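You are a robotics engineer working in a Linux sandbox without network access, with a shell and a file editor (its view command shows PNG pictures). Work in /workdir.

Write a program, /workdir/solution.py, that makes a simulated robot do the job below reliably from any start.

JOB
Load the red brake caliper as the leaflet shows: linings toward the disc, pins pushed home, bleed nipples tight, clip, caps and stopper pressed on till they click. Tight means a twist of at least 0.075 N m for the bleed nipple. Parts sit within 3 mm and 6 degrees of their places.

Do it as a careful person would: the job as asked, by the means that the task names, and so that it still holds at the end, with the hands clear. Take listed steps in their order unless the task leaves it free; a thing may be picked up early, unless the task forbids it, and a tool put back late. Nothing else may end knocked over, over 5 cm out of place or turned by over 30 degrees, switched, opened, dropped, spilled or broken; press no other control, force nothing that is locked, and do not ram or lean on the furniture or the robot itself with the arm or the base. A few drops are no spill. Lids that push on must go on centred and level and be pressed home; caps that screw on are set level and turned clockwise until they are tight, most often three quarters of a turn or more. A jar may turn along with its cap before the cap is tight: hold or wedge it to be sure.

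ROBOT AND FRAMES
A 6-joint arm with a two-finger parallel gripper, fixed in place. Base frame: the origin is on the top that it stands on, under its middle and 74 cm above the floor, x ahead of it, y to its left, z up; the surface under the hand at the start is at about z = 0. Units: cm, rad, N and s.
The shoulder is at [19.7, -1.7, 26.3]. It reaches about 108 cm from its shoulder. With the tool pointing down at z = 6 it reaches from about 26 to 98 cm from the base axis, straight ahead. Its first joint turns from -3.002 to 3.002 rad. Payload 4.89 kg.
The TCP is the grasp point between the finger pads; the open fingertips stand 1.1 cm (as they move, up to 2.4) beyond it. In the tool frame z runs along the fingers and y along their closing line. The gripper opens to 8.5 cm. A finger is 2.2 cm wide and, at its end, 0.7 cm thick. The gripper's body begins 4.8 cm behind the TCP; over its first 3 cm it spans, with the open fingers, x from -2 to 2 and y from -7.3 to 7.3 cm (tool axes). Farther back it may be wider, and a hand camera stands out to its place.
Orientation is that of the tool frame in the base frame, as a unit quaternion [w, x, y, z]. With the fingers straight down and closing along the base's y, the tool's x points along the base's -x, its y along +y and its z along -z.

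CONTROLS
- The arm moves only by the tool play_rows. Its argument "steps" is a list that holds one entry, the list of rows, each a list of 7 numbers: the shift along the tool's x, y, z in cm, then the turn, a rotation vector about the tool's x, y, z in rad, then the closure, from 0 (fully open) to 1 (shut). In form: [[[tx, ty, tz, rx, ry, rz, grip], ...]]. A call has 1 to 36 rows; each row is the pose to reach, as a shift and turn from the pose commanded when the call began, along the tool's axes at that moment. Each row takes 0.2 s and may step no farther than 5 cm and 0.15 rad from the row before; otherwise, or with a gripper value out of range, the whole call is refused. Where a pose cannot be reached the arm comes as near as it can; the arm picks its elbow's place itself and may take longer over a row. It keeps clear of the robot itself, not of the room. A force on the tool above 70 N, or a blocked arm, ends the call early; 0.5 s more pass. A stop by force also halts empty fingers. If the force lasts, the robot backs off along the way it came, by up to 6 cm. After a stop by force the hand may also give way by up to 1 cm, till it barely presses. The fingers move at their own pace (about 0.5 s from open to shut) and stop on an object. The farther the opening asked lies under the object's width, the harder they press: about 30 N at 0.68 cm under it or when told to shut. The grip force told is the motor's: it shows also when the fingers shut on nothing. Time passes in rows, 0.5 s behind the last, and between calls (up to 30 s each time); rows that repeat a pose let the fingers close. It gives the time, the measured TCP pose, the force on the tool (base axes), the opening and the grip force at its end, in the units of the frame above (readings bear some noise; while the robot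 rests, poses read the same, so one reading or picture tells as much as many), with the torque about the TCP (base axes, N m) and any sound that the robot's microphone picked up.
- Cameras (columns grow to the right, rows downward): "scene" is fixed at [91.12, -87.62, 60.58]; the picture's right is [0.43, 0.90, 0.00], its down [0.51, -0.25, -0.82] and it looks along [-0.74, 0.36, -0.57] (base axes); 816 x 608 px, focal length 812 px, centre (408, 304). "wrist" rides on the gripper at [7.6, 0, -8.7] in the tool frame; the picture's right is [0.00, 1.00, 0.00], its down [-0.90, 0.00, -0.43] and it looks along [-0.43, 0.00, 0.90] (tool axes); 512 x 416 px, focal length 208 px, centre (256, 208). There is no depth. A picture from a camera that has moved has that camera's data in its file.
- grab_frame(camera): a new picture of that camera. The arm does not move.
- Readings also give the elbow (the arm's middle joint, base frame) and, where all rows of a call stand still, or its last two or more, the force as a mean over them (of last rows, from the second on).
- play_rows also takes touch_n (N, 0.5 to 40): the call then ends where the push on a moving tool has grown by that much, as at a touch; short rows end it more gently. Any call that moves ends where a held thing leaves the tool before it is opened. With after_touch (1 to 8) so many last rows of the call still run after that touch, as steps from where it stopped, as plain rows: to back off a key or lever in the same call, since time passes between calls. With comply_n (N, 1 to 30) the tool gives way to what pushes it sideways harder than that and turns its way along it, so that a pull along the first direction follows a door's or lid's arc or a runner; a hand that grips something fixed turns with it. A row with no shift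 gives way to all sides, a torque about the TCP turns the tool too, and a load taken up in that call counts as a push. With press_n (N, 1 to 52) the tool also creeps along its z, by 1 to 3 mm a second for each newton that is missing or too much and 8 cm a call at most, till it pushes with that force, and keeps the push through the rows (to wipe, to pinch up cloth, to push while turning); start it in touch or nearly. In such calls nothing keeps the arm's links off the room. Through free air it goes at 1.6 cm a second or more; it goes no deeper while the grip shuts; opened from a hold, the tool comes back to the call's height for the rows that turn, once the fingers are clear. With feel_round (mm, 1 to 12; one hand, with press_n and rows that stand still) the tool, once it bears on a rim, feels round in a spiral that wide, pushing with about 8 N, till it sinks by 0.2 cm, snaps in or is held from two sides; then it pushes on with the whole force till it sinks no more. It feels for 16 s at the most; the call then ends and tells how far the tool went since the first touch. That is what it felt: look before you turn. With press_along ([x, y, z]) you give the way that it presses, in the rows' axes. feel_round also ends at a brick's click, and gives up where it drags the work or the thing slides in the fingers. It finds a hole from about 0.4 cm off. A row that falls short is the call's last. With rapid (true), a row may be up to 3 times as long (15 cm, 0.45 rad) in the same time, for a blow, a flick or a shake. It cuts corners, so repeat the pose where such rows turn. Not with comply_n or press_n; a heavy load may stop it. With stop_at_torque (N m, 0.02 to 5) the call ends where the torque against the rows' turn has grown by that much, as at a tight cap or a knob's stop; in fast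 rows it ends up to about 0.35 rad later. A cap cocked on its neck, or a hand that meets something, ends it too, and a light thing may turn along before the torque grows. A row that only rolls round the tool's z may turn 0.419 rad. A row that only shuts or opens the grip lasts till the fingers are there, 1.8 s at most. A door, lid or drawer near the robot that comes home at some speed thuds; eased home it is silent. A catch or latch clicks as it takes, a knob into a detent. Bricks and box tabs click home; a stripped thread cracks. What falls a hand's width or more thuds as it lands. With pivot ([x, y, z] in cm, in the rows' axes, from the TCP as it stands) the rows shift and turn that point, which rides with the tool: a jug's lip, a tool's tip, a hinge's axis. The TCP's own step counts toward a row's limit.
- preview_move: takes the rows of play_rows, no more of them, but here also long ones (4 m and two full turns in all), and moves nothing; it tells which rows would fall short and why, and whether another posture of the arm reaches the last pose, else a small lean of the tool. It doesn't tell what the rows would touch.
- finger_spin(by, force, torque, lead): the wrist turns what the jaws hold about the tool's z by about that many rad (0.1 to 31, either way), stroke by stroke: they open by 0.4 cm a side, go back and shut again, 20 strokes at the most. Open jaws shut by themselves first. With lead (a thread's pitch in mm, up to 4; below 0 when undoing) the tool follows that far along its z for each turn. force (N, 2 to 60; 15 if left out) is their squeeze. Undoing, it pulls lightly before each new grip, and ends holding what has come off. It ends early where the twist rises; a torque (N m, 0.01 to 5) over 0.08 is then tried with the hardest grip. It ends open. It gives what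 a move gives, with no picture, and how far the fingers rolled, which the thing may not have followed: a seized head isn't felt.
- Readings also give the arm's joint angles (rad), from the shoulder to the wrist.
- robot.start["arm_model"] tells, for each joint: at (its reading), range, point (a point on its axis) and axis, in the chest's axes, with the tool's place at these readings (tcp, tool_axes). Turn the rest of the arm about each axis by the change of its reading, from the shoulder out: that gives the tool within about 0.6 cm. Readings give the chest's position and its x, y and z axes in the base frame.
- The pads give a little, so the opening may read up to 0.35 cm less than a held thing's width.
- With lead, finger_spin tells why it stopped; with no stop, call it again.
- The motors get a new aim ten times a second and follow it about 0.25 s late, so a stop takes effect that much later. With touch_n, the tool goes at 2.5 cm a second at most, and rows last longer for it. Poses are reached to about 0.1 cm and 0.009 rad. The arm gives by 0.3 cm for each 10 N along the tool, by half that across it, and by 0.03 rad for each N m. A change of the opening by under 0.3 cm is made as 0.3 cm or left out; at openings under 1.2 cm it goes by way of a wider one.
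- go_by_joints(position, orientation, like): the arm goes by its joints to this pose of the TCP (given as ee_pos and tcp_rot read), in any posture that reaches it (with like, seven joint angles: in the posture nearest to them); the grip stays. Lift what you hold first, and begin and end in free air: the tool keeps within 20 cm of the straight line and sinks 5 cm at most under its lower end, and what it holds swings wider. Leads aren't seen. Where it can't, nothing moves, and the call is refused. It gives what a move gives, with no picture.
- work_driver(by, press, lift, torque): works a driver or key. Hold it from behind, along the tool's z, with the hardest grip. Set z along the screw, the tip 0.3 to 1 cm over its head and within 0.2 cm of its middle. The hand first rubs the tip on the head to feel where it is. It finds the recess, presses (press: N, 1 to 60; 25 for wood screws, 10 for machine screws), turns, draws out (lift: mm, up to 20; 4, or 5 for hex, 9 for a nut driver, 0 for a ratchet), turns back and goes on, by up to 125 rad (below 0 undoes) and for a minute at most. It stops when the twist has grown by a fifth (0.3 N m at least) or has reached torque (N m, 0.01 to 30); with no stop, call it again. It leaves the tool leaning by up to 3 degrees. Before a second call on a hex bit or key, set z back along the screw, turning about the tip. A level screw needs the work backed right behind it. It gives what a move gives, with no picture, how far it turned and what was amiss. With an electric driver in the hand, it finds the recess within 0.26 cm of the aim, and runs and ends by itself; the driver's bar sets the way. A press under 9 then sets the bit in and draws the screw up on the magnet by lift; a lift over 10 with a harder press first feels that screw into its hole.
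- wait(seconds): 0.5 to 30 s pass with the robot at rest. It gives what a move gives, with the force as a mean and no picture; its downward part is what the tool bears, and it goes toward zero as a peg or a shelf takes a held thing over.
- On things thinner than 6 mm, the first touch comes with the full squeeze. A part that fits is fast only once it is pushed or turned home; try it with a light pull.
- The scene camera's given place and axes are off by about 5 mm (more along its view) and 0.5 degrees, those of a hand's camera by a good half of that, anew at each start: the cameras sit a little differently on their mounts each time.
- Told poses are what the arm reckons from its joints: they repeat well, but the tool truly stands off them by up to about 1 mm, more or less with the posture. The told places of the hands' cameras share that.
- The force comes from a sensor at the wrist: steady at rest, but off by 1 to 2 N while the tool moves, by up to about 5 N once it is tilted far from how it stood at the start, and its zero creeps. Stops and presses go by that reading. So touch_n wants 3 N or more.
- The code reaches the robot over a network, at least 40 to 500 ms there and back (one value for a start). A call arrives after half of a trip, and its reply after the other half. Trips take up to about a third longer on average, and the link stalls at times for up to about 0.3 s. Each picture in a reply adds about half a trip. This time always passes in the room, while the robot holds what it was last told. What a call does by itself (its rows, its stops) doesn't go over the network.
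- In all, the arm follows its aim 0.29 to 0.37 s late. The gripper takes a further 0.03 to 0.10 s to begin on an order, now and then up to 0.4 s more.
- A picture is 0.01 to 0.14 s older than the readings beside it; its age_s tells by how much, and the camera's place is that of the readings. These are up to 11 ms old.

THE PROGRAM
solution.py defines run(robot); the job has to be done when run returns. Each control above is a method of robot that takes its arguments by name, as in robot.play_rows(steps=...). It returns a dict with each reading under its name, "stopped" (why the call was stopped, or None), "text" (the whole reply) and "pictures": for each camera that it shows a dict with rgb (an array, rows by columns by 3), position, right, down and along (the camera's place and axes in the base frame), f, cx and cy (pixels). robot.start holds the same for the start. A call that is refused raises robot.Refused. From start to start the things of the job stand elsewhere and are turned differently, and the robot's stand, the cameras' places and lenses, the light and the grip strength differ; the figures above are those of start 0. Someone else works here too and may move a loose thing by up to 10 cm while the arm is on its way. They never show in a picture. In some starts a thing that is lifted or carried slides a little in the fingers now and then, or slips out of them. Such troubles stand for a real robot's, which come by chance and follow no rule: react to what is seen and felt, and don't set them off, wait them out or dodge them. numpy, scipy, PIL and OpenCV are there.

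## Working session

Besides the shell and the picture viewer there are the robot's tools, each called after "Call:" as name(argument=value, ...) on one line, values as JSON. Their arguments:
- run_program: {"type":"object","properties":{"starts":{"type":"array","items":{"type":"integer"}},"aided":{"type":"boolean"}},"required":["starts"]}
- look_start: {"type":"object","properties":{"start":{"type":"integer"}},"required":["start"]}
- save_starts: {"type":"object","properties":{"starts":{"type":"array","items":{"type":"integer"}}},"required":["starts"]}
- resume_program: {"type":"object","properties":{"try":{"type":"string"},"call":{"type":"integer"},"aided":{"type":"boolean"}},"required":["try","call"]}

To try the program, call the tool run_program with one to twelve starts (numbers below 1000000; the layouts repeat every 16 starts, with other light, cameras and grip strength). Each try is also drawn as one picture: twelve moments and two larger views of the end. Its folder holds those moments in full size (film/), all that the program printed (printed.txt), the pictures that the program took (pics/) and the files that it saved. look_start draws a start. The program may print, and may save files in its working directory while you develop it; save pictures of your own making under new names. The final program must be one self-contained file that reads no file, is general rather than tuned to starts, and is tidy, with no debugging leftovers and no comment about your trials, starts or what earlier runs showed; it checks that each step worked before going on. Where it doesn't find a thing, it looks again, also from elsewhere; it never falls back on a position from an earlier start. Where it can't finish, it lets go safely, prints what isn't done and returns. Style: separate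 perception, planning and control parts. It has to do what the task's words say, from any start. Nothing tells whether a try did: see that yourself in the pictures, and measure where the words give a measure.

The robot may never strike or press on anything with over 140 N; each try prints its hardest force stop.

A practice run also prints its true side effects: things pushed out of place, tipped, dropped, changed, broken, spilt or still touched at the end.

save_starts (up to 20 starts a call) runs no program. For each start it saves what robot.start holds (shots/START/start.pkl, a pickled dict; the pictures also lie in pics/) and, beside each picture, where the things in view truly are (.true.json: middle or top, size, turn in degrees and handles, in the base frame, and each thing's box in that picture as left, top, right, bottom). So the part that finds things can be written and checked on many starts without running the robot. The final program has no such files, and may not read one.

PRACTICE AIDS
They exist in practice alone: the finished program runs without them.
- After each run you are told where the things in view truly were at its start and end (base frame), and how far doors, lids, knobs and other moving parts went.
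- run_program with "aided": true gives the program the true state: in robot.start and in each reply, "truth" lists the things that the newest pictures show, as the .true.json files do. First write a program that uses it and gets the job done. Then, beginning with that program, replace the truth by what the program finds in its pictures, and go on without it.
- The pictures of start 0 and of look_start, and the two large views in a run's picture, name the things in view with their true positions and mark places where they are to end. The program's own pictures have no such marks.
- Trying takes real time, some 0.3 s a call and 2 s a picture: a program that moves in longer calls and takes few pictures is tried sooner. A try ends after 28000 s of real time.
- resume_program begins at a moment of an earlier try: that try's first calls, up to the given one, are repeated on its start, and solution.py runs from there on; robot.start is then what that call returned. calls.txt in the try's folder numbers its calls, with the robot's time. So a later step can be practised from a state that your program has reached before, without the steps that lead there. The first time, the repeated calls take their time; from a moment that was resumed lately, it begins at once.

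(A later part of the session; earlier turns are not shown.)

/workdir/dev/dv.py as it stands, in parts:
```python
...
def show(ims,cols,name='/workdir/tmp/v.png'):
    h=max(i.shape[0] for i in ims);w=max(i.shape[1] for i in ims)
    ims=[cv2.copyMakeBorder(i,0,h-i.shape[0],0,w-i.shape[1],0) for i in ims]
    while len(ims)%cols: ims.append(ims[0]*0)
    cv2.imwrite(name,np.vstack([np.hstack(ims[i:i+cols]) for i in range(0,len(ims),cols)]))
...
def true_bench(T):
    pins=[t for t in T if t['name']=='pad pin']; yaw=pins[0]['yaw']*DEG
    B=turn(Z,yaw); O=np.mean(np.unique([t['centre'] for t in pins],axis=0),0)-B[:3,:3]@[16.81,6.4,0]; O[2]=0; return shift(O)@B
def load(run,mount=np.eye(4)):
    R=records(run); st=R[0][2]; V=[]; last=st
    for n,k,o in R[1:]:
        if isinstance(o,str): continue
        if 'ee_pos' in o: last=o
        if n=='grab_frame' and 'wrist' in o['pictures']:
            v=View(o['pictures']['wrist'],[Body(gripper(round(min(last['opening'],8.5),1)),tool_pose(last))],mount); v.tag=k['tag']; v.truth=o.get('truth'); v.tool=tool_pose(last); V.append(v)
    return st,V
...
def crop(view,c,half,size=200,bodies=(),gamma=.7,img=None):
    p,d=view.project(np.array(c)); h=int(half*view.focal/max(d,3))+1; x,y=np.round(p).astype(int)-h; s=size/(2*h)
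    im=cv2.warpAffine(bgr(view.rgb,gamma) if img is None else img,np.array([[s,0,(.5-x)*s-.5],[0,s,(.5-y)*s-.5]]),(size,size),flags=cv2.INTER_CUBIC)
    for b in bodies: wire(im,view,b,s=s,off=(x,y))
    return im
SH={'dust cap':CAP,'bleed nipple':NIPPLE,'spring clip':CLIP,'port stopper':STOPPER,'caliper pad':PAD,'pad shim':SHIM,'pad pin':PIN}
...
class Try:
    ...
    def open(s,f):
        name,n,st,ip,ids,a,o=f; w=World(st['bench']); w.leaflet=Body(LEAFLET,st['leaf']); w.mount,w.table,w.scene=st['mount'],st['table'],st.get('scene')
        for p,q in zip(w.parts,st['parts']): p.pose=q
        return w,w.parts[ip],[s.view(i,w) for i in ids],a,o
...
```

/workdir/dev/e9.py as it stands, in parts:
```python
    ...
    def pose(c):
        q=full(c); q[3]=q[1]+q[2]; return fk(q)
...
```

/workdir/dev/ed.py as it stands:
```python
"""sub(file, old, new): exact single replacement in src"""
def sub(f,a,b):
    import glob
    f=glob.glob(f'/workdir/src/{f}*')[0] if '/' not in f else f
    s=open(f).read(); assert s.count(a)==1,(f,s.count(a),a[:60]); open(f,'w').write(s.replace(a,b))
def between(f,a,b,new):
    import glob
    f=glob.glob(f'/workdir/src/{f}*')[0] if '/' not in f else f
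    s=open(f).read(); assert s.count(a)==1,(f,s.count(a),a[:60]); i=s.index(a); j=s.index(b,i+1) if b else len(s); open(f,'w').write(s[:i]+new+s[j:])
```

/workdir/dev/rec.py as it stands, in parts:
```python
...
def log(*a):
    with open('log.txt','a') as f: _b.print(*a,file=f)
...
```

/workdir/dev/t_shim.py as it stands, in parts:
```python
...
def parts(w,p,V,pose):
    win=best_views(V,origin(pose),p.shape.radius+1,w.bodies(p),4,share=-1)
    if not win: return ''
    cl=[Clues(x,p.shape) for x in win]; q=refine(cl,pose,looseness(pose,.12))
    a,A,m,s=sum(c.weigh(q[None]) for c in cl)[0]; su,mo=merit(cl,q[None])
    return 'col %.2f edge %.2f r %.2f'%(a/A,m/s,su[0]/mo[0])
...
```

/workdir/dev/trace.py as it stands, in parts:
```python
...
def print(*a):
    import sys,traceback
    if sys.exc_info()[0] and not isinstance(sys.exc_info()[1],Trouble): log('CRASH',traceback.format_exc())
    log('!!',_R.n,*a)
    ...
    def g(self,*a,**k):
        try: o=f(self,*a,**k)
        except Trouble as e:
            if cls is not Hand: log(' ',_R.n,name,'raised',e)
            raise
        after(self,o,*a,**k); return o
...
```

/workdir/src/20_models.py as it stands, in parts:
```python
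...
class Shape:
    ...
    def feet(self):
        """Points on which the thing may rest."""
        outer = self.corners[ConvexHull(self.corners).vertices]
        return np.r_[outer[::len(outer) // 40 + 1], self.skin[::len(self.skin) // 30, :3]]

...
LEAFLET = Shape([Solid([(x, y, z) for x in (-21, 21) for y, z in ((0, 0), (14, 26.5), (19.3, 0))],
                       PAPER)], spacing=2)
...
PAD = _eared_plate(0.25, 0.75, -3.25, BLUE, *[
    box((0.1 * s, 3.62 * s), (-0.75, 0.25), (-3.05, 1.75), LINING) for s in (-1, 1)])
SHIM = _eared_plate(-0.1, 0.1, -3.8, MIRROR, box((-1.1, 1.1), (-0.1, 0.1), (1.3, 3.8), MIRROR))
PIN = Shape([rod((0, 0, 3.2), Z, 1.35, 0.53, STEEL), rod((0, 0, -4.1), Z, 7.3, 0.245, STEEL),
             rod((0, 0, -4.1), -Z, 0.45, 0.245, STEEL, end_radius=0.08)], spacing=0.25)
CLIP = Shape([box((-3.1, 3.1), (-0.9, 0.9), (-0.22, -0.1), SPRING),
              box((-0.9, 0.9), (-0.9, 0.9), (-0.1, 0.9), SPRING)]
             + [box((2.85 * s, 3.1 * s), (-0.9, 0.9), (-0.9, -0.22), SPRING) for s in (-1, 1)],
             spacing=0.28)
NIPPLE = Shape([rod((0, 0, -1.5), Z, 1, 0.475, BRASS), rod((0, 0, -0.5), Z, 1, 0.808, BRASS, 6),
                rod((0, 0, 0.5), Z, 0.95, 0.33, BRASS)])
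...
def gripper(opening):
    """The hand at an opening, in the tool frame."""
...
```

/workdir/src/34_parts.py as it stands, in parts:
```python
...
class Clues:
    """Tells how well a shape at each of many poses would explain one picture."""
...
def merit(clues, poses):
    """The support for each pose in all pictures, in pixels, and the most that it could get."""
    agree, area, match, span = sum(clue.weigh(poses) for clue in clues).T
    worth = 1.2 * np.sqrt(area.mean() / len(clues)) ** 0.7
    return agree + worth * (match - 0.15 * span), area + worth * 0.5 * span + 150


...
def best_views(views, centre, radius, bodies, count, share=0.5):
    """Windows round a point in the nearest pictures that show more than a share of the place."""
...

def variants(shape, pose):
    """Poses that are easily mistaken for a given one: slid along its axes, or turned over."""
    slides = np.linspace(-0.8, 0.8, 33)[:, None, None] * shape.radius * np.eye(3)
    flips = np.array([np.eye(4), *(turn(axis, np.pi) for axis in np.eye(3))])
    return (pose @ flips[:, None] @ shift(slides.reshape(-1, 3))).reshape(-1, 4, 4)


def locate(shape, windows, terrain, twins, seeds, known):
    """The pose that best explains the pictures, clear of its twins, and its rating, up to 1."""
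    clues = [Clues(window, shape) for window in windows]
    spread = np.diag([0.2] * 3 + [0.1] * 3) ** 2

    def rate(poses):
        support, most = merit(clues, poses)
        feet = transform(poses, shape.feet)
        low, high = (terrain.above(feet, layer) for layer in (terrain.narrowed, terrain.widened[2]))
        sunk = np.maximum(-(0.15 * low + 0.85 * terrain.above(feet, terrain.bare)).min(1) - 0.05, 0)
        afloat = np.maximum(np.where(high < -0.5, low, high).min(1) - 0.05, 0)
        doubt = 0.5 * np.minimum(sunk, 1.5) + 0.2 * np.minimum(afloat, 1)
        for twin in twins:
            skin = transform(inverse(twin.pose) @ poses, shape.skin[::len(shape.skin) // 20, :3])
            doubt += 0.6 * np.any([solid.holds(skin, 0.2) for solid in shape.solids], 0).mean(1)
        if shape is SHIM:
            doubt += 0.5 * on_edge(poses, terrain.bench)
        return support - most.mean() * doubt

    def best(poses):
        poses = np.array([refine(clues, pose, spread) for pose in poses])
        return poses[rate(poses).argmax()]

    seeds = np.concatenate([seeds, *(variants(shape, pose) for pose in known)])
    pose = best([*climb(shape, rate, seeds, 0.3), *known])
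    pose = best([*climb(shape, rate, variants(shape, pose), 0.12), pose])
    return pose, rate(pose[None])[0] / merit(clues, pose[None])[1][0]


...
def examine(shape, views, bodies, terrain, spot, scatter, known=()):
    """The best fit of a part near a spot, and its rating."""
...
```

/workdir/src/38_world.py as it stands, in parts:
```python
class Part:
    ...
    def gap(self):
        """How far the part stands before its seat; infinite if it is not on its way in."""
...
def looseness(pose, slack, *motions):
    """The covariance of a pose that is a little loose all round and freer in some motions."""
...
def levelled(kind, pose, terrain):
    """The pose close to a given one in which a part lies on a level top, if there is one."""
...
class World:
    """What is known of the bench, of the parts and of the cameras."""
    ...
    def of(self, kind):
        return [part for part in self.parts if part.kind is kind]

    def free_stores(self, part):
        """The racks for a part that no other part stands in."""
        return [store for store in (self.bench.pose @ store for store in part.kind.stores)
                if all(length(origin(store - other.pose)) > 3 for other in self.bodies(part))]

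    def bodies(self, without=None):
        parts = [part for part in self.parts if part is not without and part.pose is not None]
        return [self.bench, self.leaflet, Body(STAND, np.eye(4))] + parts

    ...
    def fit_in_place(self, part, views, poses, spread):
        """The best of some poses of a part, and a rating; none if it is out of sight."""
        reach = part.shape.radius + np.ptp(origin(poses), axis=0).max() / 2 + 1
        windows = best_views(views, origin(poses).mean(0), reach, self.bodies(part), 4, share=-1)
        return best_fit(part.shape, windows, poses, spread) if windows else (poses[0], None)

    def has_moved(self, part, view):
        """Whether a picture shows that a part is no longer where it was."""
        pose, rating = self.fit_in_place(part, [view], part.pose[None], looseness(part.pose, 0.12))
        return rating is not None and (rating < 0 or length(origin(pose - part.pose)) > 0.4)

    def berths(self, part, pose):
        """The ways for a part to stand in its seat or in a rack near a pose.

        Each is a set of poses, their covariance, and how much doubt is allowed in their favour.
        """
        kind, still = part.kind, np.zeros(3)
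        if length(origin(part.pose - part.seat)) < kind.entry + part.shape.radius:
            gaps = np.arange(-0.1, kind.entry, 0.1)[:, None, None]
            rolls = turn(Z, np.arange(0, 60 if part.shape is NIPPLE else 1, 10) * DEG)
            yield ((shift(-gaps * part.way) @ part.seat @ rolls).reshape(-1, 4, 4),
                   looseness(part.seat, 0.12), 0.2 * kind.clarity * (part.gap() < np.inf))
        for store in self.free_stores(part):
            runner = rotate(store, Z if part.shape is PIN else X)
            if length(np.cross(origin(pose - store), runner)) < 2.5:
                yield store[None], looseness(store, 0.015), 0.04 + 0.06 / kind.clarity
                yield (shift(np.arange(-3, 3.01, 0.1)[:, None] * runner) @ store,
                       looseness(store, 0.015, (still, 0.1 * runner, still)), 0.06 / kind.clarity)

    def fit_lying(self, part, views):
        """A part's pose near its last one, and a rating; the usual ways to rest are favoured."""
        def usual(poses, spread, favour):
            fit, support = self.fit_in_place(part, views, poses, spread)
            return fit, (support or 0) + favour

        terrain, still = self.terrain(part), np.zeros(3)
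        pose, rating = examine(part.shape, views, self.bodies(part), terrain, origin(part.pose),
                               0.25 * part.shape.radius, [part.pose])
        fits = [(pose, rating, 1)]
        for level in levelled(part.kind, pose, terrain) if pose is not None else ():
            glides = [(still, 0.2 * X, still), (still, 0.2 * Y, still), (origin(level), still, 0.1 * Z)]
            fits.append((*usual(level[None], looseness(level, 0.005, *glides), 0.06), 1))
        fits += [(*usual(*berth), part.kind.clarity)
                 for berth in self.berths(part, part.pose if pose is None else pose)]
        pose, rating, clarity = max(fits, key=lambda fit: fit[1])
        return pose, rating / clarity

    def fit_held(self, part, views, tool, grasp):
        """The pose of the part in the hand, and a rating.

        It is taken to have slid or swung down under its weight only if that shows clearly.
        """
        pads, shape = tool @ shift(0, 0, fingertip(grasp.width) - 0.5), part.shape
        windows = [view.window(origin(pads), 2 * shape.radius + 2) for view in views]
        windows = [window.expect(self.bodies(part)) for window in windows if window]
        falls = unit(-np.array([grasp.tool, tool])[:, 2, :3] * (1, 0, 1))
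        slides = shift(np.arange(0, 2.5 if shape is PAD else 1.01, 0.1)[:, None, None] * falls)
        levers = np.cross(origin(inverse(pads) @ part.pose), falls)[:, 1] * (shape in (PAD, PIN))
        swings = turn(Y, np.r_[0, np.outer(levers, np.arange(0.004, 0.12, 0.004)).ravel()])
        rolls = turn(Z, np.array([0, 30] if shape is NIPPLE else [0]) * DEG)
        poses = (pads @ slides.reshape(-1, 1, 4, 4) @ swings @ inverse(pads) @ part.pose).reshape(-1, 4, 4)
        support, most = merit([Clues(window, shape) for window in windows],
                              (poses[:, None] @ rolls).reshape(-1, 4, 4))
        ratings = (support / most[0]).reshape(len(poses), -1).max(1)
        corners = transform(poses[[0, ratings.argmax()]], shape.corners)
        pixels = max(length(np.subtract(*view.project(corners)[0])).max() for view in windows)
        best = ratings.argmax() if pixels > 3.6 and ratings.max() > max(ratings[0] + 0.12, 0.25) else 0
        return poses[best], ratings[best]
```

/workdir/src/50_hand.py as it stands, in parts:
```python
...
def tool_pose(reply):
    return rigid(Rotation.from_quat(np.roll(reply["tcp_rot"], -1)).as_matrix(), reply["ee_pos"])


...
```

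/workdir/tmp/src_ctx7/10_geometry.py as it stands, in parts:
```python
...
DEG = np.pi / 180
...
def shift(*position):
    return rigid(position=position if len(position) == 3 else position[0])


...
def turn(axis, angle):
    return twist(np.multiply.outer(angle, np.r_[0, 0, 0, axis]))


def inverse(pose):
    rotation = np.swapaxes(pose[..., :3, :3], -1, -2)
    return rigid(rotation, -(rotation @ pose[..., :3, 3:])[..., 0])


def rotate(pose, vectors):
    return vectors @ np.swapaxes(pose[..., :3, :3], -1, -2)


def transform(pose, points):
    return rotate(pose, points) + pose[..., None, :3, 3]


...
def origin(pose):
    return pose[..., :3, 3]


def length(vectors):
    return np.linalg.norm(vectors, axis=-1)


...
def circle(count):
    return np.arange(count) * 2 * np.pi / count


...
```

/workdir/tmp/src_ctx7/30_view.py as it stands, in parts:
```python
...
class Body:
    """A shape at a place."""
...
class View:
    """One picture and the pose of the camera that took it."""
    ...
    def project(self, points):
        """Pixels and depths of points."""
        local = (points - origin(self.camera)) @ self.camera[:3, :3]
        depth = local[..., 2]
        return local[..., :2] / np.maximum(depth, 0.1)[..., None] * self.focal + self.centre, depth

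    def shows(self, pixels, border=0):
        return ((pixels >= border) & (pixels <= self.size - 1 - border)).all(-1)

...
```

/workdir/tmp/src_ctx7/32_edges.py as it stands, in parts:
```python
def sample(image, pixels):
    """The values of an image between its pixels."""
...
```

```bash
cd /workdir; cat dev/t_shim.py | head -40; grep -h "fit_lying shim" runs/030_*/log.txt runs/028_start{0,1,2,3,5,6,10}/log.txt -c; grep "fit_lying shim" runs/030_*/log.txt | sed 's/runs.030_start//; s/.log.txt:  / /; s/fit_lying shim//; s/moved.*deg//' | cut -c1-120 | head -90
```

```text
from dv import *
def parts(w,p,V,pose):
    win=best_views(V,origin(pose),p.shape.radius+1,w.bodies(p),4,share=-1)
    if not win: return ''
    cl=[Clues(x,p.shape) for x in win]; q=refine(cl,pose,looseness(pose,.12))
    a,A,m,s=sum(c.weigh(q[None]) for c in cl)[0]; su,mo=merit(cl,q[None])
    return 'col %.2f edge %.2f r %.2f'%(a/A,m/s,su[0]/mo[0])
for run in DATA[::2]:
    st,V,B,fixed=setup(run); w=World(B); w.leaflet=Body(LEAFLET,B@shift(0,22,0))
    vs=[v for v in V if v.tag.startswith('pad shim')]
    if not vs: continue
    c=np.array(eval(vs[0].tag.split('|')[1])); p=min(w.of(KINDS[1]),key=lambda p:length(origin(p.pose)-c))
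    print(run[-2:],parts(w,p,vs,p.pose),'| shifted',parts(w,p,vs,p.pose@shift(0,2,0)),'|',parts(w,p,vs,p.pose@shift(2,0,0)))
for run,n in(('017_start7',191),('017_start3',110),('017_start5',107),('017_start2',110)):
    w,p,V,a,o=Try(run).case(n,'fit_lying'); B=w.bench.pose
    print(run,parts(w,p,V,B@shift(-18.5,5.7,4.6)),'| empty slot',parts(w,p,V,B@shift(-18.5,1.4,4.6)),'|',parts(w,p,V,B@shift(-18.5,0,4.6)))
    w,p,V,a,o=Try(run).case(90,'fit_lying'); p=w.of(KINDS[1])[0]
    for q in w.of(KINDS[0]): print('   pad',origin(inverse(B)@q.pose),end='')
    print('   seat',parts(w,p,V,B@KINDS[1].seats[0]),'|',parts(w,p,V,B@KINDS[1].seats[1]))
20
12
24
0
11
10
20
42
10
26
42
10
40
44
12
0 303  [-18.5    5.69   4.6 ] z [-0.  0.  1.] r=1.28  truth-est [0.03 0.01 0.  ] t0
0 320  [-11.48   5.33   1.01] z [-0.99  0.12  0.05] r=0.46  truth-est [ 0.07 -0.06 -0.21] t88
0 349  [-18.5   -1.67   2.6 ] z [-0.01 -1.    0.  ] r=0.83  truth-est [0.02 0.01 0.1 ] t90
0 385  [-18.55   5.49   4.68] z [-0.   -0.07  1.  ] r=0.2  truth-est [ 0.01 -0.01 -0.08] t4
0 399  [-18.57   5.49   4.64] z [-0.   -0.07  1.  ] r=0.2  truth-est [ 0.03 -0.01 -0.04] t4
0 429  [ 3.37 -4.31  8.69] z [-0.73  0.27  0.63] r=0.08  truth-est [-21.92   9.79  -4.09] t4
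0 435  [ 0.02 -2.23  5.87] z [-0.    0.01  1.  ] r=0.13  truth-est [-18.57   7.71  -1.27] t4
0 441  [-20.5    9.92   6.62] z [0.97 0.04 0.26] r=0.02  truth-est [ 2.02  0.01 -2.02] t0
0 475  [-18.5    5.71   4.6 ] z [0. 0. 1.] r=0.87  truth-est [-0.04  0.19 -0.  ] t3
0 509  [-18.5    9.92   4.6 ] z [-0. -0.  1.] r=1.32  truth-est [ 0.03  0.02 -0.  ] t0
0 525  [-18.52   9.9    4.61] z [-0. -0.  1.] r=1.45  truth-est [-0.03 -0.04 -0.01] t0
0 541  [-15.67   9.69   4.88] z [-0.99  0.14  0.05] r=0.02  truth-est [ 9.99  7.39 -4.78] t90
0 556  [-5.74 17.11  0.15] z [-0.12 -0.99 -0.  ] r=0.64  truth-est [ 0.06 -0.03 -0.05] t90
0 585  [-18.48  -1.65   2.6 ] z [-0.01 -1.    0.  ] r=0.75  truth-est [ 0.   -0.01  0.1 ] t90
0 618  [-18.53   5.44   4.6 ] z [-0.   -0.07  1.  ] r=0.21  truth-est [-0.01  0.04  0.  ] t4
0 657  [-18.5   5.7   4.6] z [-0. -0.  1.] r=0.47  truth-est [-0.05 -0.22 -0.  ] t4
0 668  [-18.53   5.46   4.64] z [-0.01 -0.07  1.  ] r=0.22  truth-est [-0.01  0.02 -0.04] t4
0 682  [-18.52   5.46   4.72] z [-0.01 -0.07  1.  ] r=0.18  truth-est [-0.02  0.02 -0.12] t4
0 712  [-18.5   5.7   4.6] z [-0. -0.  1.] r=0.47  truth-est [-0.05 -0.22 -0.  ] t4
0 727  [-16.62   5.7    4.6 ] z [ 0. -0.  1.] r=1.08  truth-est [ 0.12 -0.01  0.  ] t0
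1 258  [-18.5   5.7   4.6] z [ 0. -0.  1.] r=0.99  
1 275  [-16.84   5.69   4.78] z [-0.93  0.   -0.37] r=-0.05  
1 289  [-0.01 -2.24  5.85] z [-0.    0.02  1.  ] r=0.15  
1 295  [-10.96   0.48   4.78] z [ 0.47 -0.32  0.82] r=-0.05  
1 325  [15.25  0.63  2.02] z [-0.29  0.92  0.27] r=0.59  
1 353  [-18.43  -1.71   2.6 ] z [-0.01 -1.    0.  ] r=0.6  
1 387  [-18.5    5.71   4.6 ] z [0. 0. 1.] r=0.67  
1 423  [-18.5    9.89   4.61] z [-0. -0.  1.] r=0.83  
1 441  [-16.99   9.91   4.8 ] z [-1.    0.   -0.06] r=-0.13  
1 456  [-6.75  9.18  0.66] z [ 0.99 -0.12  0.02] r=0.62  
1 483  [-18.46  -1.72   2.6 ] z [-0. -1.  0.] r=0.52  
1 516  [-18.49   5.67   4.61] z [ 0.   -0.01  1.  ] r=0.87  
10 192  [-18.5    5.72   4.6 ] z [-0.    0.01  1.  ] r=1.29  truth-est [ 0.06 -0.02 -0.  ] t0
10 210  [-24.53   7.23   2.39] z [-0.99  0.03 -0.14] r=0.34  truth-est [ 0.29 -0.13 -0.79] t89
10 227  [-24.32   7.21   1.68] z [0.04 1.   0.01] r=0.67  truth-est [ 0.08 -0.11 -0.08] t89
10 245  [-25.45   7.16   0.76] z [ 0.02  1.   -0.01] r=0.67  truth-est [ 0.01 -0.06 -0.06] t90
10 260  [-25.92   7.21   0.69] z [ 0.01  1.   -0.01] r=0.66  truth-est [ 0.08 -0.11 -0.09] t90
10 267  [-25.92   7.2    0.73] z [ 0.01  1.   -0.01] r=0.73  truth-est [ 0.08 -0.1  -0.13] t90
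10 275  [-25.93   7.22   0.72] z [ 0.01  1.   -0.01] r=0.74  truth-est [ 0.09 -0.12 -0.12] t90
10 283  [-25.91   7.22   0.72] z [ 0.01  1.   -0.01] r=0.66  truth-est [ 0.07 -0.12 -0.12] t90
10 291  [-25.93   7.22   0.72] z [ 0.01  1.   -0.  ] r=0.66  truth-est [ 0.09 -0.12 -0.12] t90
10 298  [-25.92   7.21   0.72] z [ 0.01  1.   -0.  ] r=0.72  truth-est [ 0.08 -0.11 -0.12] t90
10 306  [-25.92   7.21   0.7 ] z [ 0.01  1.   -0.01] r=0.68  truth-est [ 0.08 -0.11 -0.1 ] t90
10 314  [-25.91   7.22   0.73] z [ 0.01  1.   -0.01] r=0.66  truth-est [ 0.07 -0.12 -0.13] t90
10 322  [-25.94   7.24   0.67] z [ 0.01  1.   -0.01] r=0.75  truth-est [ 0.1  -0.14 -0.07] t90
10 329  [-25.9    7.21   0.69] z [ 0.01  1.   -0.  ] r=0.7  truth-est [ 0.06 -0.11 -0.09] t90
10 337  [-25.92   7.21   0.72] z [ 0.01  1.   -0.  ] r=0.73  truth-est [ 0.08 -0.11 -0.12] t90
10 345  [-25.93   7.2    0.73] z [ 0.01  1.   -0.01] r=0.73  truth-est [ 0.09 -0.1  -0.13] t90
10 353  [-25.92   7.23   0.71] z [ 0.01  1.   -0.01] r=0.68  truth-est [ 0.08 -0.13 -0.11] t90
10 361  [-25.91   7.21   0.69] z [ 0.01  1.   -0.01] r=0.68  truth-est [ 0.07 -0.11 -0.09] t90
10 369  [-25.91   7.21   0.71] z [ 0.01  1.   -0.01] r=0.69  truth-est [ 0.07 -0.11 -0.11] t90
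10 377  [-25.94   7.22   0.7 ] z [ 0.01  1.   -0.  ] r=0.76  truth-est [ 0.1  -0.12 -0.1 ] t90
10 385  [-25.92   7.21   0.73] z [ 0.01  1.   -0.01] r=0.67  truth-est [ 0.08 -0.11 -0.13] t90
10 393  [-25.92   7.22   0.72] z [ 0.01  1.   -0.01] r=0.74  truth-est [ 0.08 -0.12 -0.12] t90
10 401  [-25.9    7.2    0.73] z [ 0.01  1.   -0.01] r=0.68  truth-est [ 0.06 -0.1  -0.13] t90
10 409  [-25.92   7.21   0.72] z [ 0.01  1.   -0.01] r=0.74  truth-est [ 0.08 -0.11 -0.12] t90
3 233  [-18.5    5.73   4.6 ] z [-0.  0.  1.] r=1.13  truth-est [ 0.01 -0.03 -0.  ] t0
3 249  [-19.09  10.27   5.88] z [ 0.13  0.15 -0.98] r=-0.0  truth-est [ 0.6  -0.37 -1.28] t0
3 263  [-24.32  16.77   0.1 ] z [-0.3   0.95 -0.  ] r=0.72  truth-est [ 0.03  0.03 -0.  ] t90
3 290  [-18.52  -1.54   2.6 ] z [-0.01  1.   -0.  ] r=0.75  truth-est [ 0.03 -0.06  0.1 ] t90
3 318  [-18.55  -1.72   2.6 ] z [ 0. -1.  0.] r=0.81  truth-est [ 0.06 -0.08  0.1 ] t90
3 352  [-18.5    5.72   4.6 ] z [-0.    0.01  1.  ] r=1.02  truth-est [ 0.01 -0.02  0.  ] t0
3 387  [-18.5    9.92   4.6 ] z [-0.  0.  1.] r=1.17  truth-est [ 0.01 -0.02 -0.  ] t0
3 403  [-11.29  14.69   2.3 ] z [ 0.71  0.71 -0.  ] r=0.01  truth-est [ 1.5   0.31 -2.2 ] t90
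3 417  [-9.73 15.08  0.1 ] z [-0.62  0.79 -0.  ] r=0.73  truth-est [-0.06 -0.08 -0.  ] t90
3 444  [-18.52  -1.7    2.6 ] z [-0.01 -1.    0.  ] r=0.82  truth-est [ 0.03 -0.1   0.1 ] t90
3 478  [-18.49   5.72   4.6 ] z [-0.  0.  1.] r=0.99  truth-est [ 0.   -0.02  0.  ] t0
5 234  [-20.5    5.44   6.07] z [ 0.97 -0.    0.25] r=0.26  truth-est [ 0.33  0.12 -1.47] t4
5 249  [-20.41   5.7    4.6 ] z [-0. -0.  1.] r=0.75  truth-est [ 0.24 -0.15 -0.  ] t4
5 266  [-19.09  10.04   6.21] z [-0.05  0.05  1.  ] r=-0.02  truth-est [ 0.48  0.04 -1.61] t4
5 281  [-16.68 -10.93   0.11] z [0.99 0.13 0.  ] r=0.64  truth-est [-0.02  0.01 -0.01] t90
5 309  [-18.48  -1.71   2.61] z [-0.01 -1.    0.  ] r=0.69  truth-est [0.01 0.05 0.09] t90
5 339  [-18.49   5.69   4.61] z [ 0. -0.  1.] r=0.99  truth-est [ 0.02  0.   -0.01] t0
5 373  [-18.5   9.9   4.6] z [ 0. -0.  1.] r=0.96  truth-est [-0.12  0.18  0.  ] t4
5 390  [-9.52  8.57  1.  ] z [ 0.53  0.85 -0.04] r=0.55  truth-est [ 0.02  0.03 -0.2 ] t91
5 416  [-18.46  -1.68   2.6 ] z [-0.01  1.   -0.  ] r=0.72  truth-est [-0.02  0.02  0.1 ] t90
5 500  [-18.49   5.71   4.6 ] z [0. 0. 1.] r=1.0  truth-est [ 0.09  0.05 -0.  ] t0
6 228  [-18.5    5.72   4.6 ] z [-0.  0.  1.] r=1.56  truth-est [-0.05  0.05  0.  ] t0
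6 244  [-23.93   6.23   1.77] z [ 0.93 -0.06  0.37] r=0.27  truth-est [-0.13 -0.04 -0.07] t93
6 258  [-24.     6.25   1.71] z [-0.14 -0.99 -0.06] r=0.7  truth-est [-0.07 -0.06 -0.01] t93
6 283  [-18.53  -1.75   2.6 ] z [ 0. -1.  0.] r=0.65  truth-est [-0.02  0.02  0.1 ] t90
6 316  [-18.6    5.5    4.73] z [ 0.   -0.08  1.  ] r=0.13  truth-est [ 0.06 -0.02 -0.13] t4
6 330  [11.16 -1.27  3.59] z [-0.5  -0.09 -0.86] r=0.13  truth-est [-29.7    6.75   1.01] t4
6 336  [3.12 9.81 3.5 ] z [ 0.11  0.49 -0.86] r=-0.11  truth-est [-21.66   0.34   1.1 ] t4
6 342  [15.52 -0.14  4.03] z [0.96 0.26 0.03] r=-0.34  truth-est [-34.06   5.63   0.57] t4
6 373  [-18.5   5.7   4.6] z [0. 0. 1.] r=0.47  truth-est [-0.05 -0.22 -0.  ] t4
6 409  [-18.6   10.16   4.74] z [-0.01  0.07  1.  ] r=0.36  truth-est [ 0.06 -0.01 -0.14] t4
6 425  [-19.22   9.91   4.6 ] z [-0.  0.  1.] r=-0.26  truth-est [ 8.1  -7.47 -3.2 ] t81
6 440  [-18.5   5.7   4.6] z [0. 0. 1.] r=0.47  truth-est [ 7.38 -3.26 -3.2 ] t81
6 451  [-18.5    5.66   4.6 ] z [-0.   -0.01  1.  ] r=0.57  truth-est [ 7.38 -3.22 -3.2 ] t81
```

```bash
cd /workdir; cp -r src tmp/src_ctx8; cat > dev/mk_cases.py <<'E'
"""extracts fit_lying / fit_held cases with truth into tmp/cases/"""
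from dv import *
import os
os.makedirs('/workdir/tmp/cases',exist_ok=True)
NAME={v:k for k,v in SH.items()}
for run in sys.argv[1:]:
    T=Try(run); tr=T.R[0][2].get('truth')
    if not tr: continue
    TB=true_bench(tr); seen=set(); out=[]
    for f in T.F:
        if f[0]=='candidates': continue
        w,p,V,a,o=T.open(f)
        if p.shape not in(PAD,SHIM,PIN,CLIP): continue
        fix=w.bench.pose@inverse(TB)
        tt=[(origin(fix@shift(t['centre'])),t.get('tilt',0),t.get('yaw')) for v in V for t in v.truth or [] if t['name']==NAME[p.shape]]
        key=(f[0],p.kind.name,*np.round(origin(p.pose)/.5),*np.round(p.pose[:3,2]*3))
        if key in seen: continue
        seen.add(key)
        out.append(dict(run=run,f=f,pics=[(T.R[i][2]['pictures'],next(o for n,k,o in T.R[i::-1] if not isinstance(o,str) and 'ee_pos' in o)) for i in f[4]],truth=tt,kind=p.kind.name))
        for k,(pc,last) in enumerate(out[-1]['pics']): out[-1]['pics'][k]=(pc,{k:last[k] for k in('opening','ee_pos','tcp_rot')})
    pickle.dump(out,open(f'/workdir/tmp/cases/{run}.pkl','wb')); print(run,len(out)); del T
E
cat >> dev/dv.py <<'E'
def cases(name,kinds,runs='*'):
    for fn in sorted(glob.glob(f'/workdir/tmp/cases/{runs}.pkl')):
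        for c in pickle.load(open(fn,'rb')):
            nm,n,st,ip,ids,a,o=c['f']
            if nm!=name or c['kind'] not in kinds: continue
            w=World(st['bench']); w.leaflet=Body(LEAFLET,st['leaf']); w.mount,w.table=st['mount'],st['table']
            for p,q in zip(w.parts,st['parts']): p.pose=q
            V=[]
            for pc,last in c['pics']:
                cam,=pc; V.append(View(pc[cam],[Body(gripper(round(min(last['opening'],8.5),1)),tool_pose(last))],*((w.mount,w.table) if cam=='wrist' else st['scene'])))
            yield f"{c['run'].replace('_start',':')}:{n}",w,w.parts[ip],V,a,o,c['truth']
E
cd dev; python3 mk_cases.py 030_start{0,3,5,6,8,10,12} 028_start{0,1,2,3,5,6,10} 027_start5; du -sh ../tmp/cases; df -h /workdir | tail -1
```

```text
030_start0 44
030_start3 35
030_start5 57
030_start6 48
030_start8 50
030_start10 19
030_start12 11
028_start0 51
028_start1 53
028_start2 68
028_start3 49
028_start5 63
028_start6 56
028_start10 70
027_start5 6
1.3G	../tmp/cases
/dev/vda        252G   15G   67G  19% /
```

```bash
cd /workdir; cat > dev/t_lying.py <<'E'
"""fit_lying on stored cases: t_lying.py kind[,kind] tag ; compares with tmp/ly_<prev>.pkl"""
from dv import *
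import multiprocessing as mp
cv2.setNumThreads(1)
def job(fn):
    out={}
    for key,w,p,V,a,o,tr in cases('fit_lying',sys.argv[1].split(','),os.path.basename(fn)[:-4]):
        near=min([length(t[0]-origin(p.pose)) for t in tr],default=99)
        others=[origin(q.pose) for q in w.of(p.kind) if q is not p and q.pose is not None]
        tr=[t for t in tr if all(length(t[0]-q)>1 for q in others)]
        near=min([length(t[0]-origin(p.pose)) for t in tr],default=99)
        pose,r=w.fit_lying(p,V)
        err=99 if pose is None else min([length(t[0]-origin(pose)) for t in tr],default=99)
        out[key]=(p.kind.name,near,err,r,None if pose is None else inverse(w.bench.pose)@pose)
    return out
if __name__=='__main__':
    with mp.Pool(2) as P: R={k:v for o in P.imap(job,sorted(glob.glob('/workdir/tmp/cases/*.pkl'))) for k,v in o.items()}
    pickle.dump(R,open(f'/workdir/tmp/ly_{sys.argv[2]}.pkl','wb'))
    old=pickle.load(open(f'/workdir/tmp/ly_{sys.argv[3]}.pkl','rb')) if len(sys.argv)>3 else {}
    for kind in sys.argv[1].split(','):
        A=np.array([v[1:4] for v in R.values() if v[0]==kind]); g=A[:,1]<.45
        print(kind,len(A),'near<5:',(A[:,0]<5).sum(),'good',g.sum(),'good&sure',(g&(A[:,2]>.3)).sum(),'good&<likely',(g&(A[:,2]<.18)).sum(),'bad&sure',(~g&(A[:,2]>.3)).sum(),'bad&likely',(~g&(A[:,2]>.18)).sum(),'median err %.3f'%np.median(A[g,1]))
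    for k,(kind,near,err,r,L) in R.items():
        if (err<.45 and r<.22) or (err>=.45 and (r>.18 or near<4)):
            print(k,kind,'near %.1f err %.2f r %.2f'%(near,err,r),L is not None and (origin(L).round(1),L[:3,1].round(2)),'| was %.2f %.2f'%old[k][2:4] if k in old else '')
E
cd dev; export OMP_NUM_THREADS=1 OPENBLAS_NUM_THREADS=1; time python3 t_lying.py shim s0 | sed 's/array//g'
```

```text
shim 199 near<5: 124 good 125 good&sure 118 good&<likely 1 bad&sure 13 bad&likely 16 median err 0.103
028:5:674 shim near 11.5 err 7.73 r 0.33 (([-15.5,   9.9,   4.6]), ([-0.,  1., -0.])) 
028:5:686 shim near 8.5 err 0.68 r 0.41 (([-8.8, 10.9,  1.6]), ([-0.06,  0.08,  1.  ])) 
030:0:385 shim near 0.4 err 0.08 r 0.20 (([-18.6,   5.5,   4.7]), ([0.  , 1.  , 0.07])) 
030:0:441 shim near 3.9 err 1.78 r 0.00 (([-17.8,   6.1,   6.1]), ([ 0.02,  0.99, -0.15])) 
030:0:618 shim near 0.4 err 0.04 r 0.21 (([-18.5,   5.4,   4.6]), ([ 0.  , -1.  , -0.07])) 
030:6:316 shim near 0.4 err 0.14 r 0.13 (([-18.6,   5.5,   4.7]), ([0.  , 1.  , 0.08])) 
030:6:440 shim near 13.6 err 8.68 r 0.47 (([-18.5,   5.7,   4.6]), ([0., 1., 0.])) 
030:6:465 shim near 8.7 err 0.68 r 0.28 (([-11.7,   2.6,   1.7]), ([0., 0., 1.])) 
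030:6:545 shim near 22.2 err 16.62 r 0.20 (([2.7, 8. , 8.8]), ([ 0.46, -0.73,  0.49])) 
030:8:517 shim near 1.9 err 1.49 r 0.53 (([-41.9,  18.3,   1.5]), ([ 0.29, -0.05,  0.96])) 
030:8:523 shim near 1.5 err 1.44 r 0.46 (([-42. ,  18.4,   1.5]), ([ 0.36, -0.2 ,  0.91])) 
030:8:553 shim near 2.5 err 99.00 r 0.00 False 
030:8:680 shim near 2.2 err 1.63 r 0.49 (([-41.8,  18.2,   1.6]), ([ 0.27, -0.01,  0.96])) 
030:8:686 shim near 1.6 err 3.69 r 0.43 (([-41. ,  17.6,   3.4]), ([-0.66,  0.  , -0.75])) 
030:8:692 shim near 3.7 err 2.61 r 0.39 (([-41.6,  17.9,   2.5]), ([-0.27,  0.61, -0.75])) 
030:8:698 shim near 2.6 err 2.67 r 0.44 (([-41.5,  17.9,   2.6]), ([ 0.3 , -0.58,  0.76])) 
030:8:710 shim near 2.5 err 3.69 r 0.42 (([-41.4,  17.2,   3.3]), ([ 0.16, -0.81,  0.57])) 
030:8:716 shim near 3.7 err 2.16 r 0.49 (([-41.7,  18.1,   2.1]), ([ 0.44, -0.07,  0.89])) 
030:8:722 shim near 2.2 err 1.95 r 0.47 (([-41.8,  18.2,   1.9]), ([ 0.42, -0.13,  0.9 ])) 
030:8:755 shim near 45.6 err 49.22 r 0.19 (([ 0.7, -3.9,  9.1]), ([ 0.01, -0.91,  0.4 ])) 
030:8:762 shim near 1.2 err 1.26 r 0.47 (([-42. ,  18.5,   1.3]), ([ 0.29, -0.11,  0.95])) 
real	1m23.845s
user	2m31.779s
sys	0m3.980s
```

```bash
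cd /workdir/dev; cat > _e.py <<'E'
from ed import *
between('38','    def berths(self, part, pose):','    def fit_held(','''    def berths(self, part, pose):
        """The ways for a part to stand in its seat or in a rack near a pose.

        Each is a set of poses, their covariance, how much doubt is allowed in their favour,
        and how well the part shows there.
        """
        kind, still = part.kind, np.zeros(3)
        if length(origin(part.pose - part.seat)) < kind.entry + part.shape.radius:
            gaps = np.arange(-0.1, kind.entry, 0.1)[:, None, None]
            rolls = turn(Z, np.arange(0, 60 if part.shape is NIPPLE else 1, 10) * DEG)
            yield ((shift(-gaps * part.way) @ part.seat @ rolls).reshape(-1, 4, 4),
                   looseness(part.seat, 0.12), 0.2 * kind.clarity * (part.gap() < np.inf),
                   kind.clarity)
        for store in self.free_stores(part):
            runner = rotate(store, Z if part.shape is PIN else X)
            if length(np.cross(origin(pose - store), runner)) < 2.5:
                leans = turn(X, np.array([0, -4, 4] if part.shape is SHIM else [0]) * DEG)
                stands = store @ shift(0, 0, -3.3) @ leans @ shift(0, 0, 3.3)
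                slides = shift(np.arange(-3, 3.01, 0.1)[:, None, None] * runner)
                yield stands, looseness(store, 0.015), 0.04 + 0.06 / kind.clarity, 1
                yield ((slides @ stands).reshape(-1, 4, 4),
                       looseness(store, 0.015, (still, 0.1 * runner, still)), 0.06 / kind.clarity, 1)

    def fit_lying(self, part, views):
        """A part's pose near its last one, and a rating; the usual ways to rest are favoured."""
        def usual(poses, spread, favour, clarity):
            fit, support = self.fit_in_place(part, views, poses, spread)
            return fit, (support or 0) + favour, clarity

        terrain, still = self.terrain(part), np.zeros(3)
        pose, rating = examine(part.shape, views, self.bodies(part), terrain, origin(part.pose),
                               0.25 * part.shape.radius, [part.pose])
        fits = [(pose, rating, 1)]
        for level in levelled(part.kind, pose, terrain) if pose is not None else ():
            glides = [(still, 0.2 * X, still), (still, 0.2 * Y, still), (origin(level), still, 0.1 * Z)]
            fits.append(usual(level[None], looseness(level, 0.005, *glides), 0.06, 1))
        fits += [usual(*berth) for berth in self.berths(part, part.pose if pose is None else pose)]
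        pose, rating, clarity = max(fits, key=lambda fit: fit[1])
        return pose, rating / clarity

''')
between('34','def variants(shape, pose):','def locate(','''def variants(shape, pose):
    """Poses that are easily mistaken for a given one: slid along its axes, or turned."""
    slides = (np.linspace(-0.8, 0.8, 33)[:, None, None] * np.eye(3)).reshape(-1, 3)
    poses = np.array([np.eye(4), *(turn(axis, np.pi) for axis in np.eye(3))])[:, None] @ shift(
        slides * shape.radius)
    if shape in (PAD, SHIM):
        slides = np.mgrid[-3:3:13j, :1, -3:3:13j].reshape(3, -1).T
        poses = np.r_[poses.reshape(-1, 4, 4), (shift(slides) @ turn(Y, circle(4))[:, None]).reshape(-1, 4, 4)]
    return pose @ poses.reshape(-1, 4, 4)


''')
sub('34','''        afloat = np.maximum(np.where(high < -0.5, low, high).min(1) - 0.05, 0)
        doubt = 0.5 * np.minimum(sunk, 1.5) + 0.2 * np.minimum(afloat, 1)
''','''        heights = np.where(high < -0.5, low, high)
        sides = (feet - feet.mean(1, keepdims=True)) @ rotate(turn(Z, circle(6)), X).T > -0.3
        afloat, tipping = heights.min(1), np.where(sides, heights[..., None], 9).min(1).max(1)
        doubt = (0.5 * np.minimum(sunk, 1.5) + 0.2 * np.clip(afloat - 0.05, 0, 1)
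                 + 0.12 * np.clip(tipping - 0.5, 0, 2))
''')
E
python3 _e.py; export OMP_NUM_THREADS=1 OPENBLAS_NUM_THREADS=1; time python3 t_lying.py shim s1 s0| sed 's/array//g'
```

```text
shim 199 near<5: 124 good 122 good&sure 114 good&<likely 0 bad&sure 12 bad&likely 19 median err 0.098
028:10:837 shim near 6.7 err 0.20 r 0.19 (([-12.1,   7.4,   1.7]), ([-0.26, -0.2 , -0.94])) | was 0.27 0.27
028:5:369 shim near 7.9 err 0.67 r 0.26 (([-13. ,   6.4,   2. ]), ([0.31, 0.14, 0.94])) | was 0.05 0.72
028:5:674 shim near 11.5 err 8.63 r 0.19 (([-15.9,  10.2,   5.8]), ([-0.  ,  1.  , -0.07])) | was 7.73 0.33
028:5:686 shim near 8.5 err 6.95 r 0.31 (([-14.5,  10.1,   4.8]), ([ 0.  ,  1.  , -0.03])) | was 0.68 0.41
030:0:441 shim near 3.9 err 0.04 r 0.21 (([-18.5,   5.5,   4.6]), ([0.  , 1.  , 0.07])) | was 1.78 0.00
030:0:712 shim near 20.5 err 0.22 r 0.19 (([-18.5,   5.7,   4.6]), ([ 0.,  1., -0.])) | was 0.22 0.47
030:10:210 shim near 8.1 err 1.06 r 0.19 (([-24. ,   6.1,   1.8]), ([-0.3 , -0.07,  0.95])) | was 0.35 0.42
030:5:234 shim near 1.7 err 0.50 r 0.40 (([-19.7,   5.5,   4.6]), ([0.  , 1.  , 0.07])) | was 0.16 0.33
030:6:244 shim near 7.8 err 1.69 r 0.20 (([-22.8,   7.3,   1.8]), ([-0.06,  0.08,  0.99])) | was 2.21 0.15
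030:6:330 shim near 31.7 err 0.22 r 0.19 (([-18.5,   5.7,   4.6]), ([0., 1., 0.])) | was 30.47 0.13
030:6:373 shim near 20.7 err 0.22 r 0.19 (([-18.5,   5.7,   4.6]), ([0., 1., 0.])) | was 0.22 0.47
030:6:440 shim near 13.6 err 8.68 r 0.19 (([-18.5,   5.7,   4.6]), ([0., 1., 0.])) | was 8.68 0.47
030:6:465 shim near 8.7 err 0.88 r 0.26 (([-11.9,   2.7,   1.7]), ([0., 0., 1.])) | was 0.68 0.28
030:8:273 shim near 25.8 err 24.11 r 0.18 (([-17.1,   5.5,   4.5]), ([-0.06, -1.  , -0.06])) | was 24.17 0.10
030:8:517 shim near 1.9 err 1.31 r 0.49 (([-42. ,  18.4,   1.3]), ([ 0.29, -0.08,  0.95])) | was 1.49 0.53
030:8:523 shim near 1.5 err 1.28 r 0.48 (([-42. ,  18.4,   1.3]), ([ 0.29, -0.1 ,  0.95])) | was 1.44 0.46
030:8:553 shim near 2.5 err 3.57 r 0.40 (([-41.5,  17.3,   3.3]), ([ 0.06, -0.77,  0.64])) | was 99.00 0.00
030:8:680 shim near 2.2 err 99.00 r 0.00 False | was 1.63 0.49
030:8:686 shim near 1.6 err 1.45 r 0.40 (([-41.9,  18.4,   1.5]), ([ 0.36, -0.07,  0.93])) | was 3.69 0.43
030:8:692 shim near 3.7 err 1.88 r 0.49 (([-41.8,  18.2,   1.9]), ([ 0.39, -0.13,  0.91])) | was 2.61 0.39
030:8:698 shim near 2.6 err 1.60 r 0.54 (([-41.8,  18.3,   1.6]), ([ 0.29, -0.04,  0.96])) | was 2.67 0.44
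030:8:710 shim near 2.5 err 3.52 r 0.41 (([-41.5,  17.3,   3.2]), ([ 0.08, -0.77,  0.63])) | was 3.69 0.42
030:8:716 shim near 3.7 err 1.46 r 0.51 (([-41.9,  18.3,   1.4]), ([ 0.26, -0.04,  0.96])) | was 2.16 0.49
030:8:722 shim near 2.2 err 1.47 r 0.51 (([-41.9,  18.3,   1.5]), ([ 0.3 , -0.08,  0.95])) | was 1.95 0.47
030:8:762 shim near 1.2 err 1.61 r 0.47 (([-41.9,  18.4,   1.6]), ([ 0.39, -0.15,  0.91])) | was 1.26 0.47
real	1m39.559s
user	2m59.949s
sys	0m4.267s
```

```bash
cd /workdir/dev; cat > _e.py <<'E'
from ed import *
sub('38','''            if length(np.cross(origin(pose - store), runner)) < 2.5:''','''            if length(np.cross(origin(pose - store), runner)) < 2.5 and length(origin(pose - store)) < 7:''')
sub('38','''            return fit, (support or 0) + favour, clarity''','''            return fit, support + favour, clarity''')
sub('38','''"""The best of some poses of a part, and a rating; none if it is out of sight."""''','''"""The best of some poses of a part, and a rating; the lowest if it is out of sight."""''')
sub('38','''if windows else (poses[0], None)''','''if windows else (poses[0], -np.inf)''')
sub('38','''        return rating is not None and (rating < 0 or''','''        return rating > -np.inf and (rating < 0 or''')
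E
python3 _e.py; cat > _t.py <<'E'
from dv import *
ims=[]
for run,n in(('030_start5',234),('030_start6',465),('028_start5',369)):
  for key,w,p,V,a,o,tr in cases('fit_lying',['shim'],run):
    if key.endswith(f':{n}'):
        pose,r=w.fit_lying(p,V); t=min(tr,key=lambda t:length(t[0]-origin(pose)))
        print(key,r,origin(inverse(w.bench.pose)@pose),transform(inverse(w.bench.pose),t[0][None]),t[1:])
        ims+=[crop(v,t[0],7.5,330,[Body(SHIM,pose)]) for v in V[:3]]
show(ims,3)
E
python3 _t.py
```

```text
030:5:234 0.4025366996568007 [-19.678   5.485   4.592] [[-20.172   5.551   4.6  ]] (4, 135.0)
030:6:465 0.2618210638325069 [-11.895   2.739   1.69 ] [[-11.121   2.44    1.4  ]] (81, -157.0)
028:5:369 0.26137490785041606 [-13.026   6.404   1.957] [[-12.747   5.905   1.6  ]] (90, 133.0)
```

View /workdir/tmp/v.png

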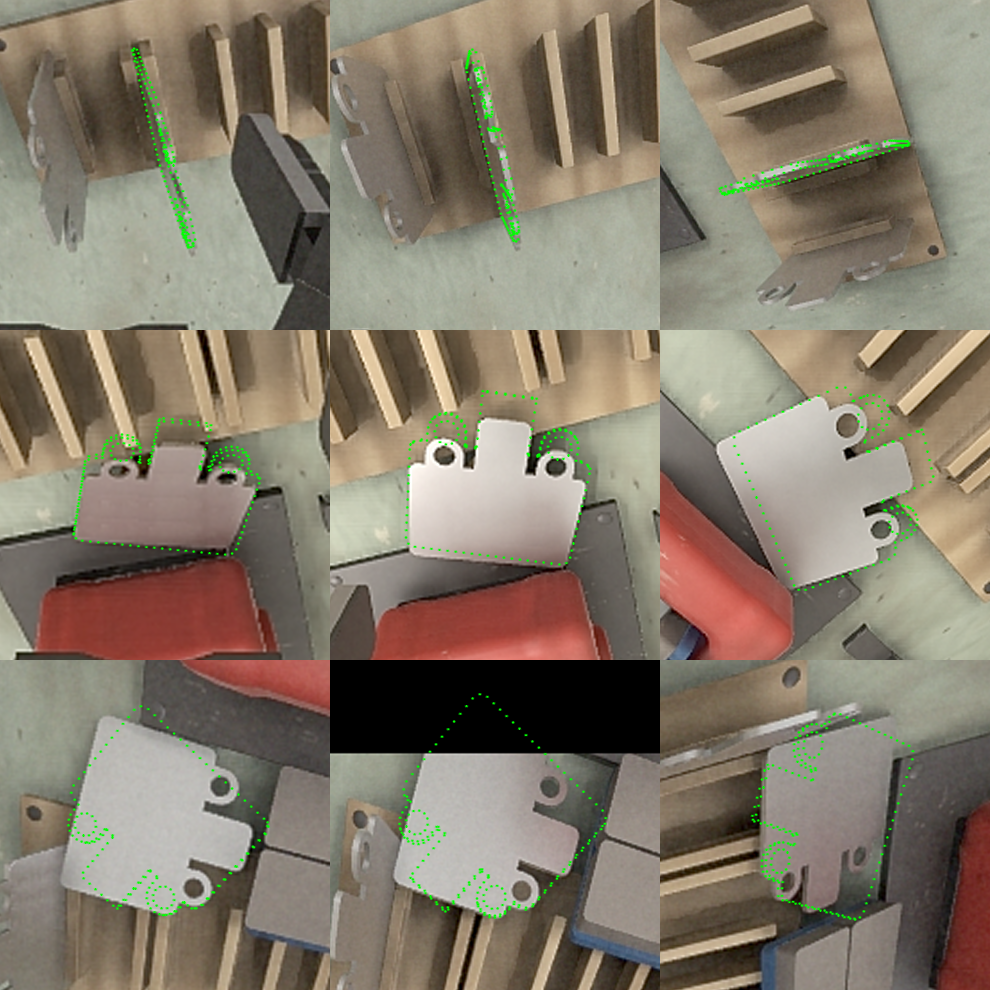

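```bash
cd /workdir/dev; cat > _t.py <<'E'
from dv import *
import dv
for run,n in(('030_start6',465),('028_start5',369),('028_start5',686),('030_start10',210),('030_start6',244)):
  for key,w,p,V,a,o,tr in cases('fit_lying',['shim'],run):
    if key.endswith(f':{n}'):
        t=min(tr,key=lambda t:length(t[0]-origin(p.pose)) if t[1]>30 else 99); B=inverse(w.bench.pose)
        T=w.terrain(p); bod=w.bodies(p)
        for spot,sc in((origin(p.pose),1.35),(t[0],1.35),(t[0],.3)):
            t0=time.time(); pose,r=examine(SHIM,V,bod,T,spot,sc,[p.pose] if sc>1 else [])
            win=best_views(V,origin(pose),6.5,bod,4); su,mo=merit([Clues(x,SHIM) for x in win],pose[None])
            print(key,'%.2f raw %.2f err %.2f'%(r,su[0]/mo[0],length(origin(pose)-t[0])),(B@pose)[:3,1],'%.1fs'%(time.time()-t0),len(win))
E
python3 _t.py
```

```text
030:6:465 0.03 raw 0.03 err 7.34 [ 0.033 -0.999 -0.011] 1.0s 3
030:6:465 0.22 raw 0.22 err 0.38 [0.146 0.015 0.989] 1.0s 3
030:6:465 0.19 raw 0.25 err 0.35 [-0.227 -0.015 -0.974] 0.9s 3
028:5:369 0.72 raw 0.75 err 0.06 [ 0.375 -0.016  0.927] 1.1s 3
028:5:369 0.75 raw 0.75 err 0.05 [ 0.377 -0.016  0.926] 1.0s 3
028:5:369 0.75 raw 0.75 err 0.05 [ 0.377 -0.017  0.926] 0.9s 3
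028:5:686 0.35 raw 0.34 err 6.67 [-0.002 -1.     0.028] 1.0s 3
028:5:686 0.68 raw 0.66 err 6.15 [-0.167 -0.13  -0.977] 1.1s 3
028:5:686 0.07 raw 0.06 err 5.15 [-0.204 -0.042 -0.978] 0.9s 3
030:10:210 0.28 raw 0.29 err 0.66 [-0.383 -0.051  0.922] 1.0s 3
030:10:210 0.74 raw 0.73 err 0.17 [-0.364 -0.003  0.931] 0.9s 3
030:10:210 0.74 raw 0.73 err 0.18 [-0.364 -0.002  0.931] 0.8s 3
030:6:244 0.27 raw 0.29 err 0.17 [ 0.339 -0.04  -0.94 ] 0.9s 3
030:6:244 0.68 raw 0.68 err 0.07 [-0.388  0.     0.922] 1.0s 3
030:6:244 0.68 raw 0.68 err 0.07 [-0.388  0.     0.922] 0.9s 3
```

```bash
cd /workdir/dev; cat > _t.py <<'E'
from dv import *
R=pickle.load(open('/workdir/tmp/ly_s1.pkl','rb')); H=[]
for key,w,p,V,a,o,tr in cases('fit_lying',['shim']):
    k,near,err,r,L=R[key]
    if L is None or abs(L[2,1])<.5 or not(err<.3 or key=='030:6:465'): continue
    pose=w.bench.pose@L
    for v in V:
        pts=transform(pose,np.mgrid[-2.5:2.6:1,:1,-2.5:.6:1].reshape(3,-1).T); px,d=v.project(pts); ok=v.shows(px,2)
        if ok.sum()<5: continue
        c=np.log(sample(cv2.GaussianBlur(np.float32(v.rgb),(0,0),.8),px[ok])/v.table+.08); h=np.c_[c.mean(1),c[:,0]-c[:,1],c[:,1]-c[:,2]]
        H.append(np.median(h,0))
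        if key=='030:6:465': print(H[-1])
H=np.array(H); print(len(H)); print(np.percentile(H,[2,10,25,50,75,90,98],axis=0))
for lo,hi in((-2,-.5),(-.5,-.1),(-.1,.25),(.25,1)):
    s=H[(H[:,0]>lo)&(H[:,0]<=hi)]; print(lo,len(s),s.mean(0),s.std(0))
E
python3 _t.py
```

```text
[-0.318  0.209 -0.093]
[ 0.12   0.085 -0.109]
[ 0.01   0.057 -0.096]
254
[[-0.112  0.018 -0.155]
 [-0.055  0.036 -0.136]
 [ 0.02   0.042 -0.124]
 [ 0.114  0.051 -0.11 ]
 [ 0.255  0.064 -0.088]
 [ 0.489  0.07  -0.076]
 [ 0.641  0.086 -0.064]]
-2 0 [nan nan nan] [nan nan nan]
-0.5 10 [-0.169  0.081 -0.076] [0.119 0.043 0.015]
-0.1 179 [ 0.075  0.056 -0.1  ] [0.092 0.014 0.018]
0.25 65 [ 0.448  0.042 -0.132] [0.13  0.018 0.015]/workdir/dev/_t.py:15: RuntimeWarning: Mean of empty slice.
  s=H[(H[:,0]>lo)&(H[:,0]<=hi)]; print(lo,len(s),s.mean(0),s.std(0))
numpy/_core/_methods.py:136: RuntimeWarning: invalid value encountered in divide
  ret = um.true_divide(
numpy/_core/_methods.py:222: RuntimeWarning: Degrees of freedom <= 0 for slice
  ret = _var(a, axis=axis, dtype=dtype, out=out, ddof=ddof,
numpy/_core/_methods.py:180: RuntimeWarning: invalid value encountered in divide
  arrmean = um.true_divide(arrmean, div, out=arrmean,
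numpy/_core/_methods.py:211: RuntimeWarning: invalid value encountered in divide
  ret = um.true_divide(
```

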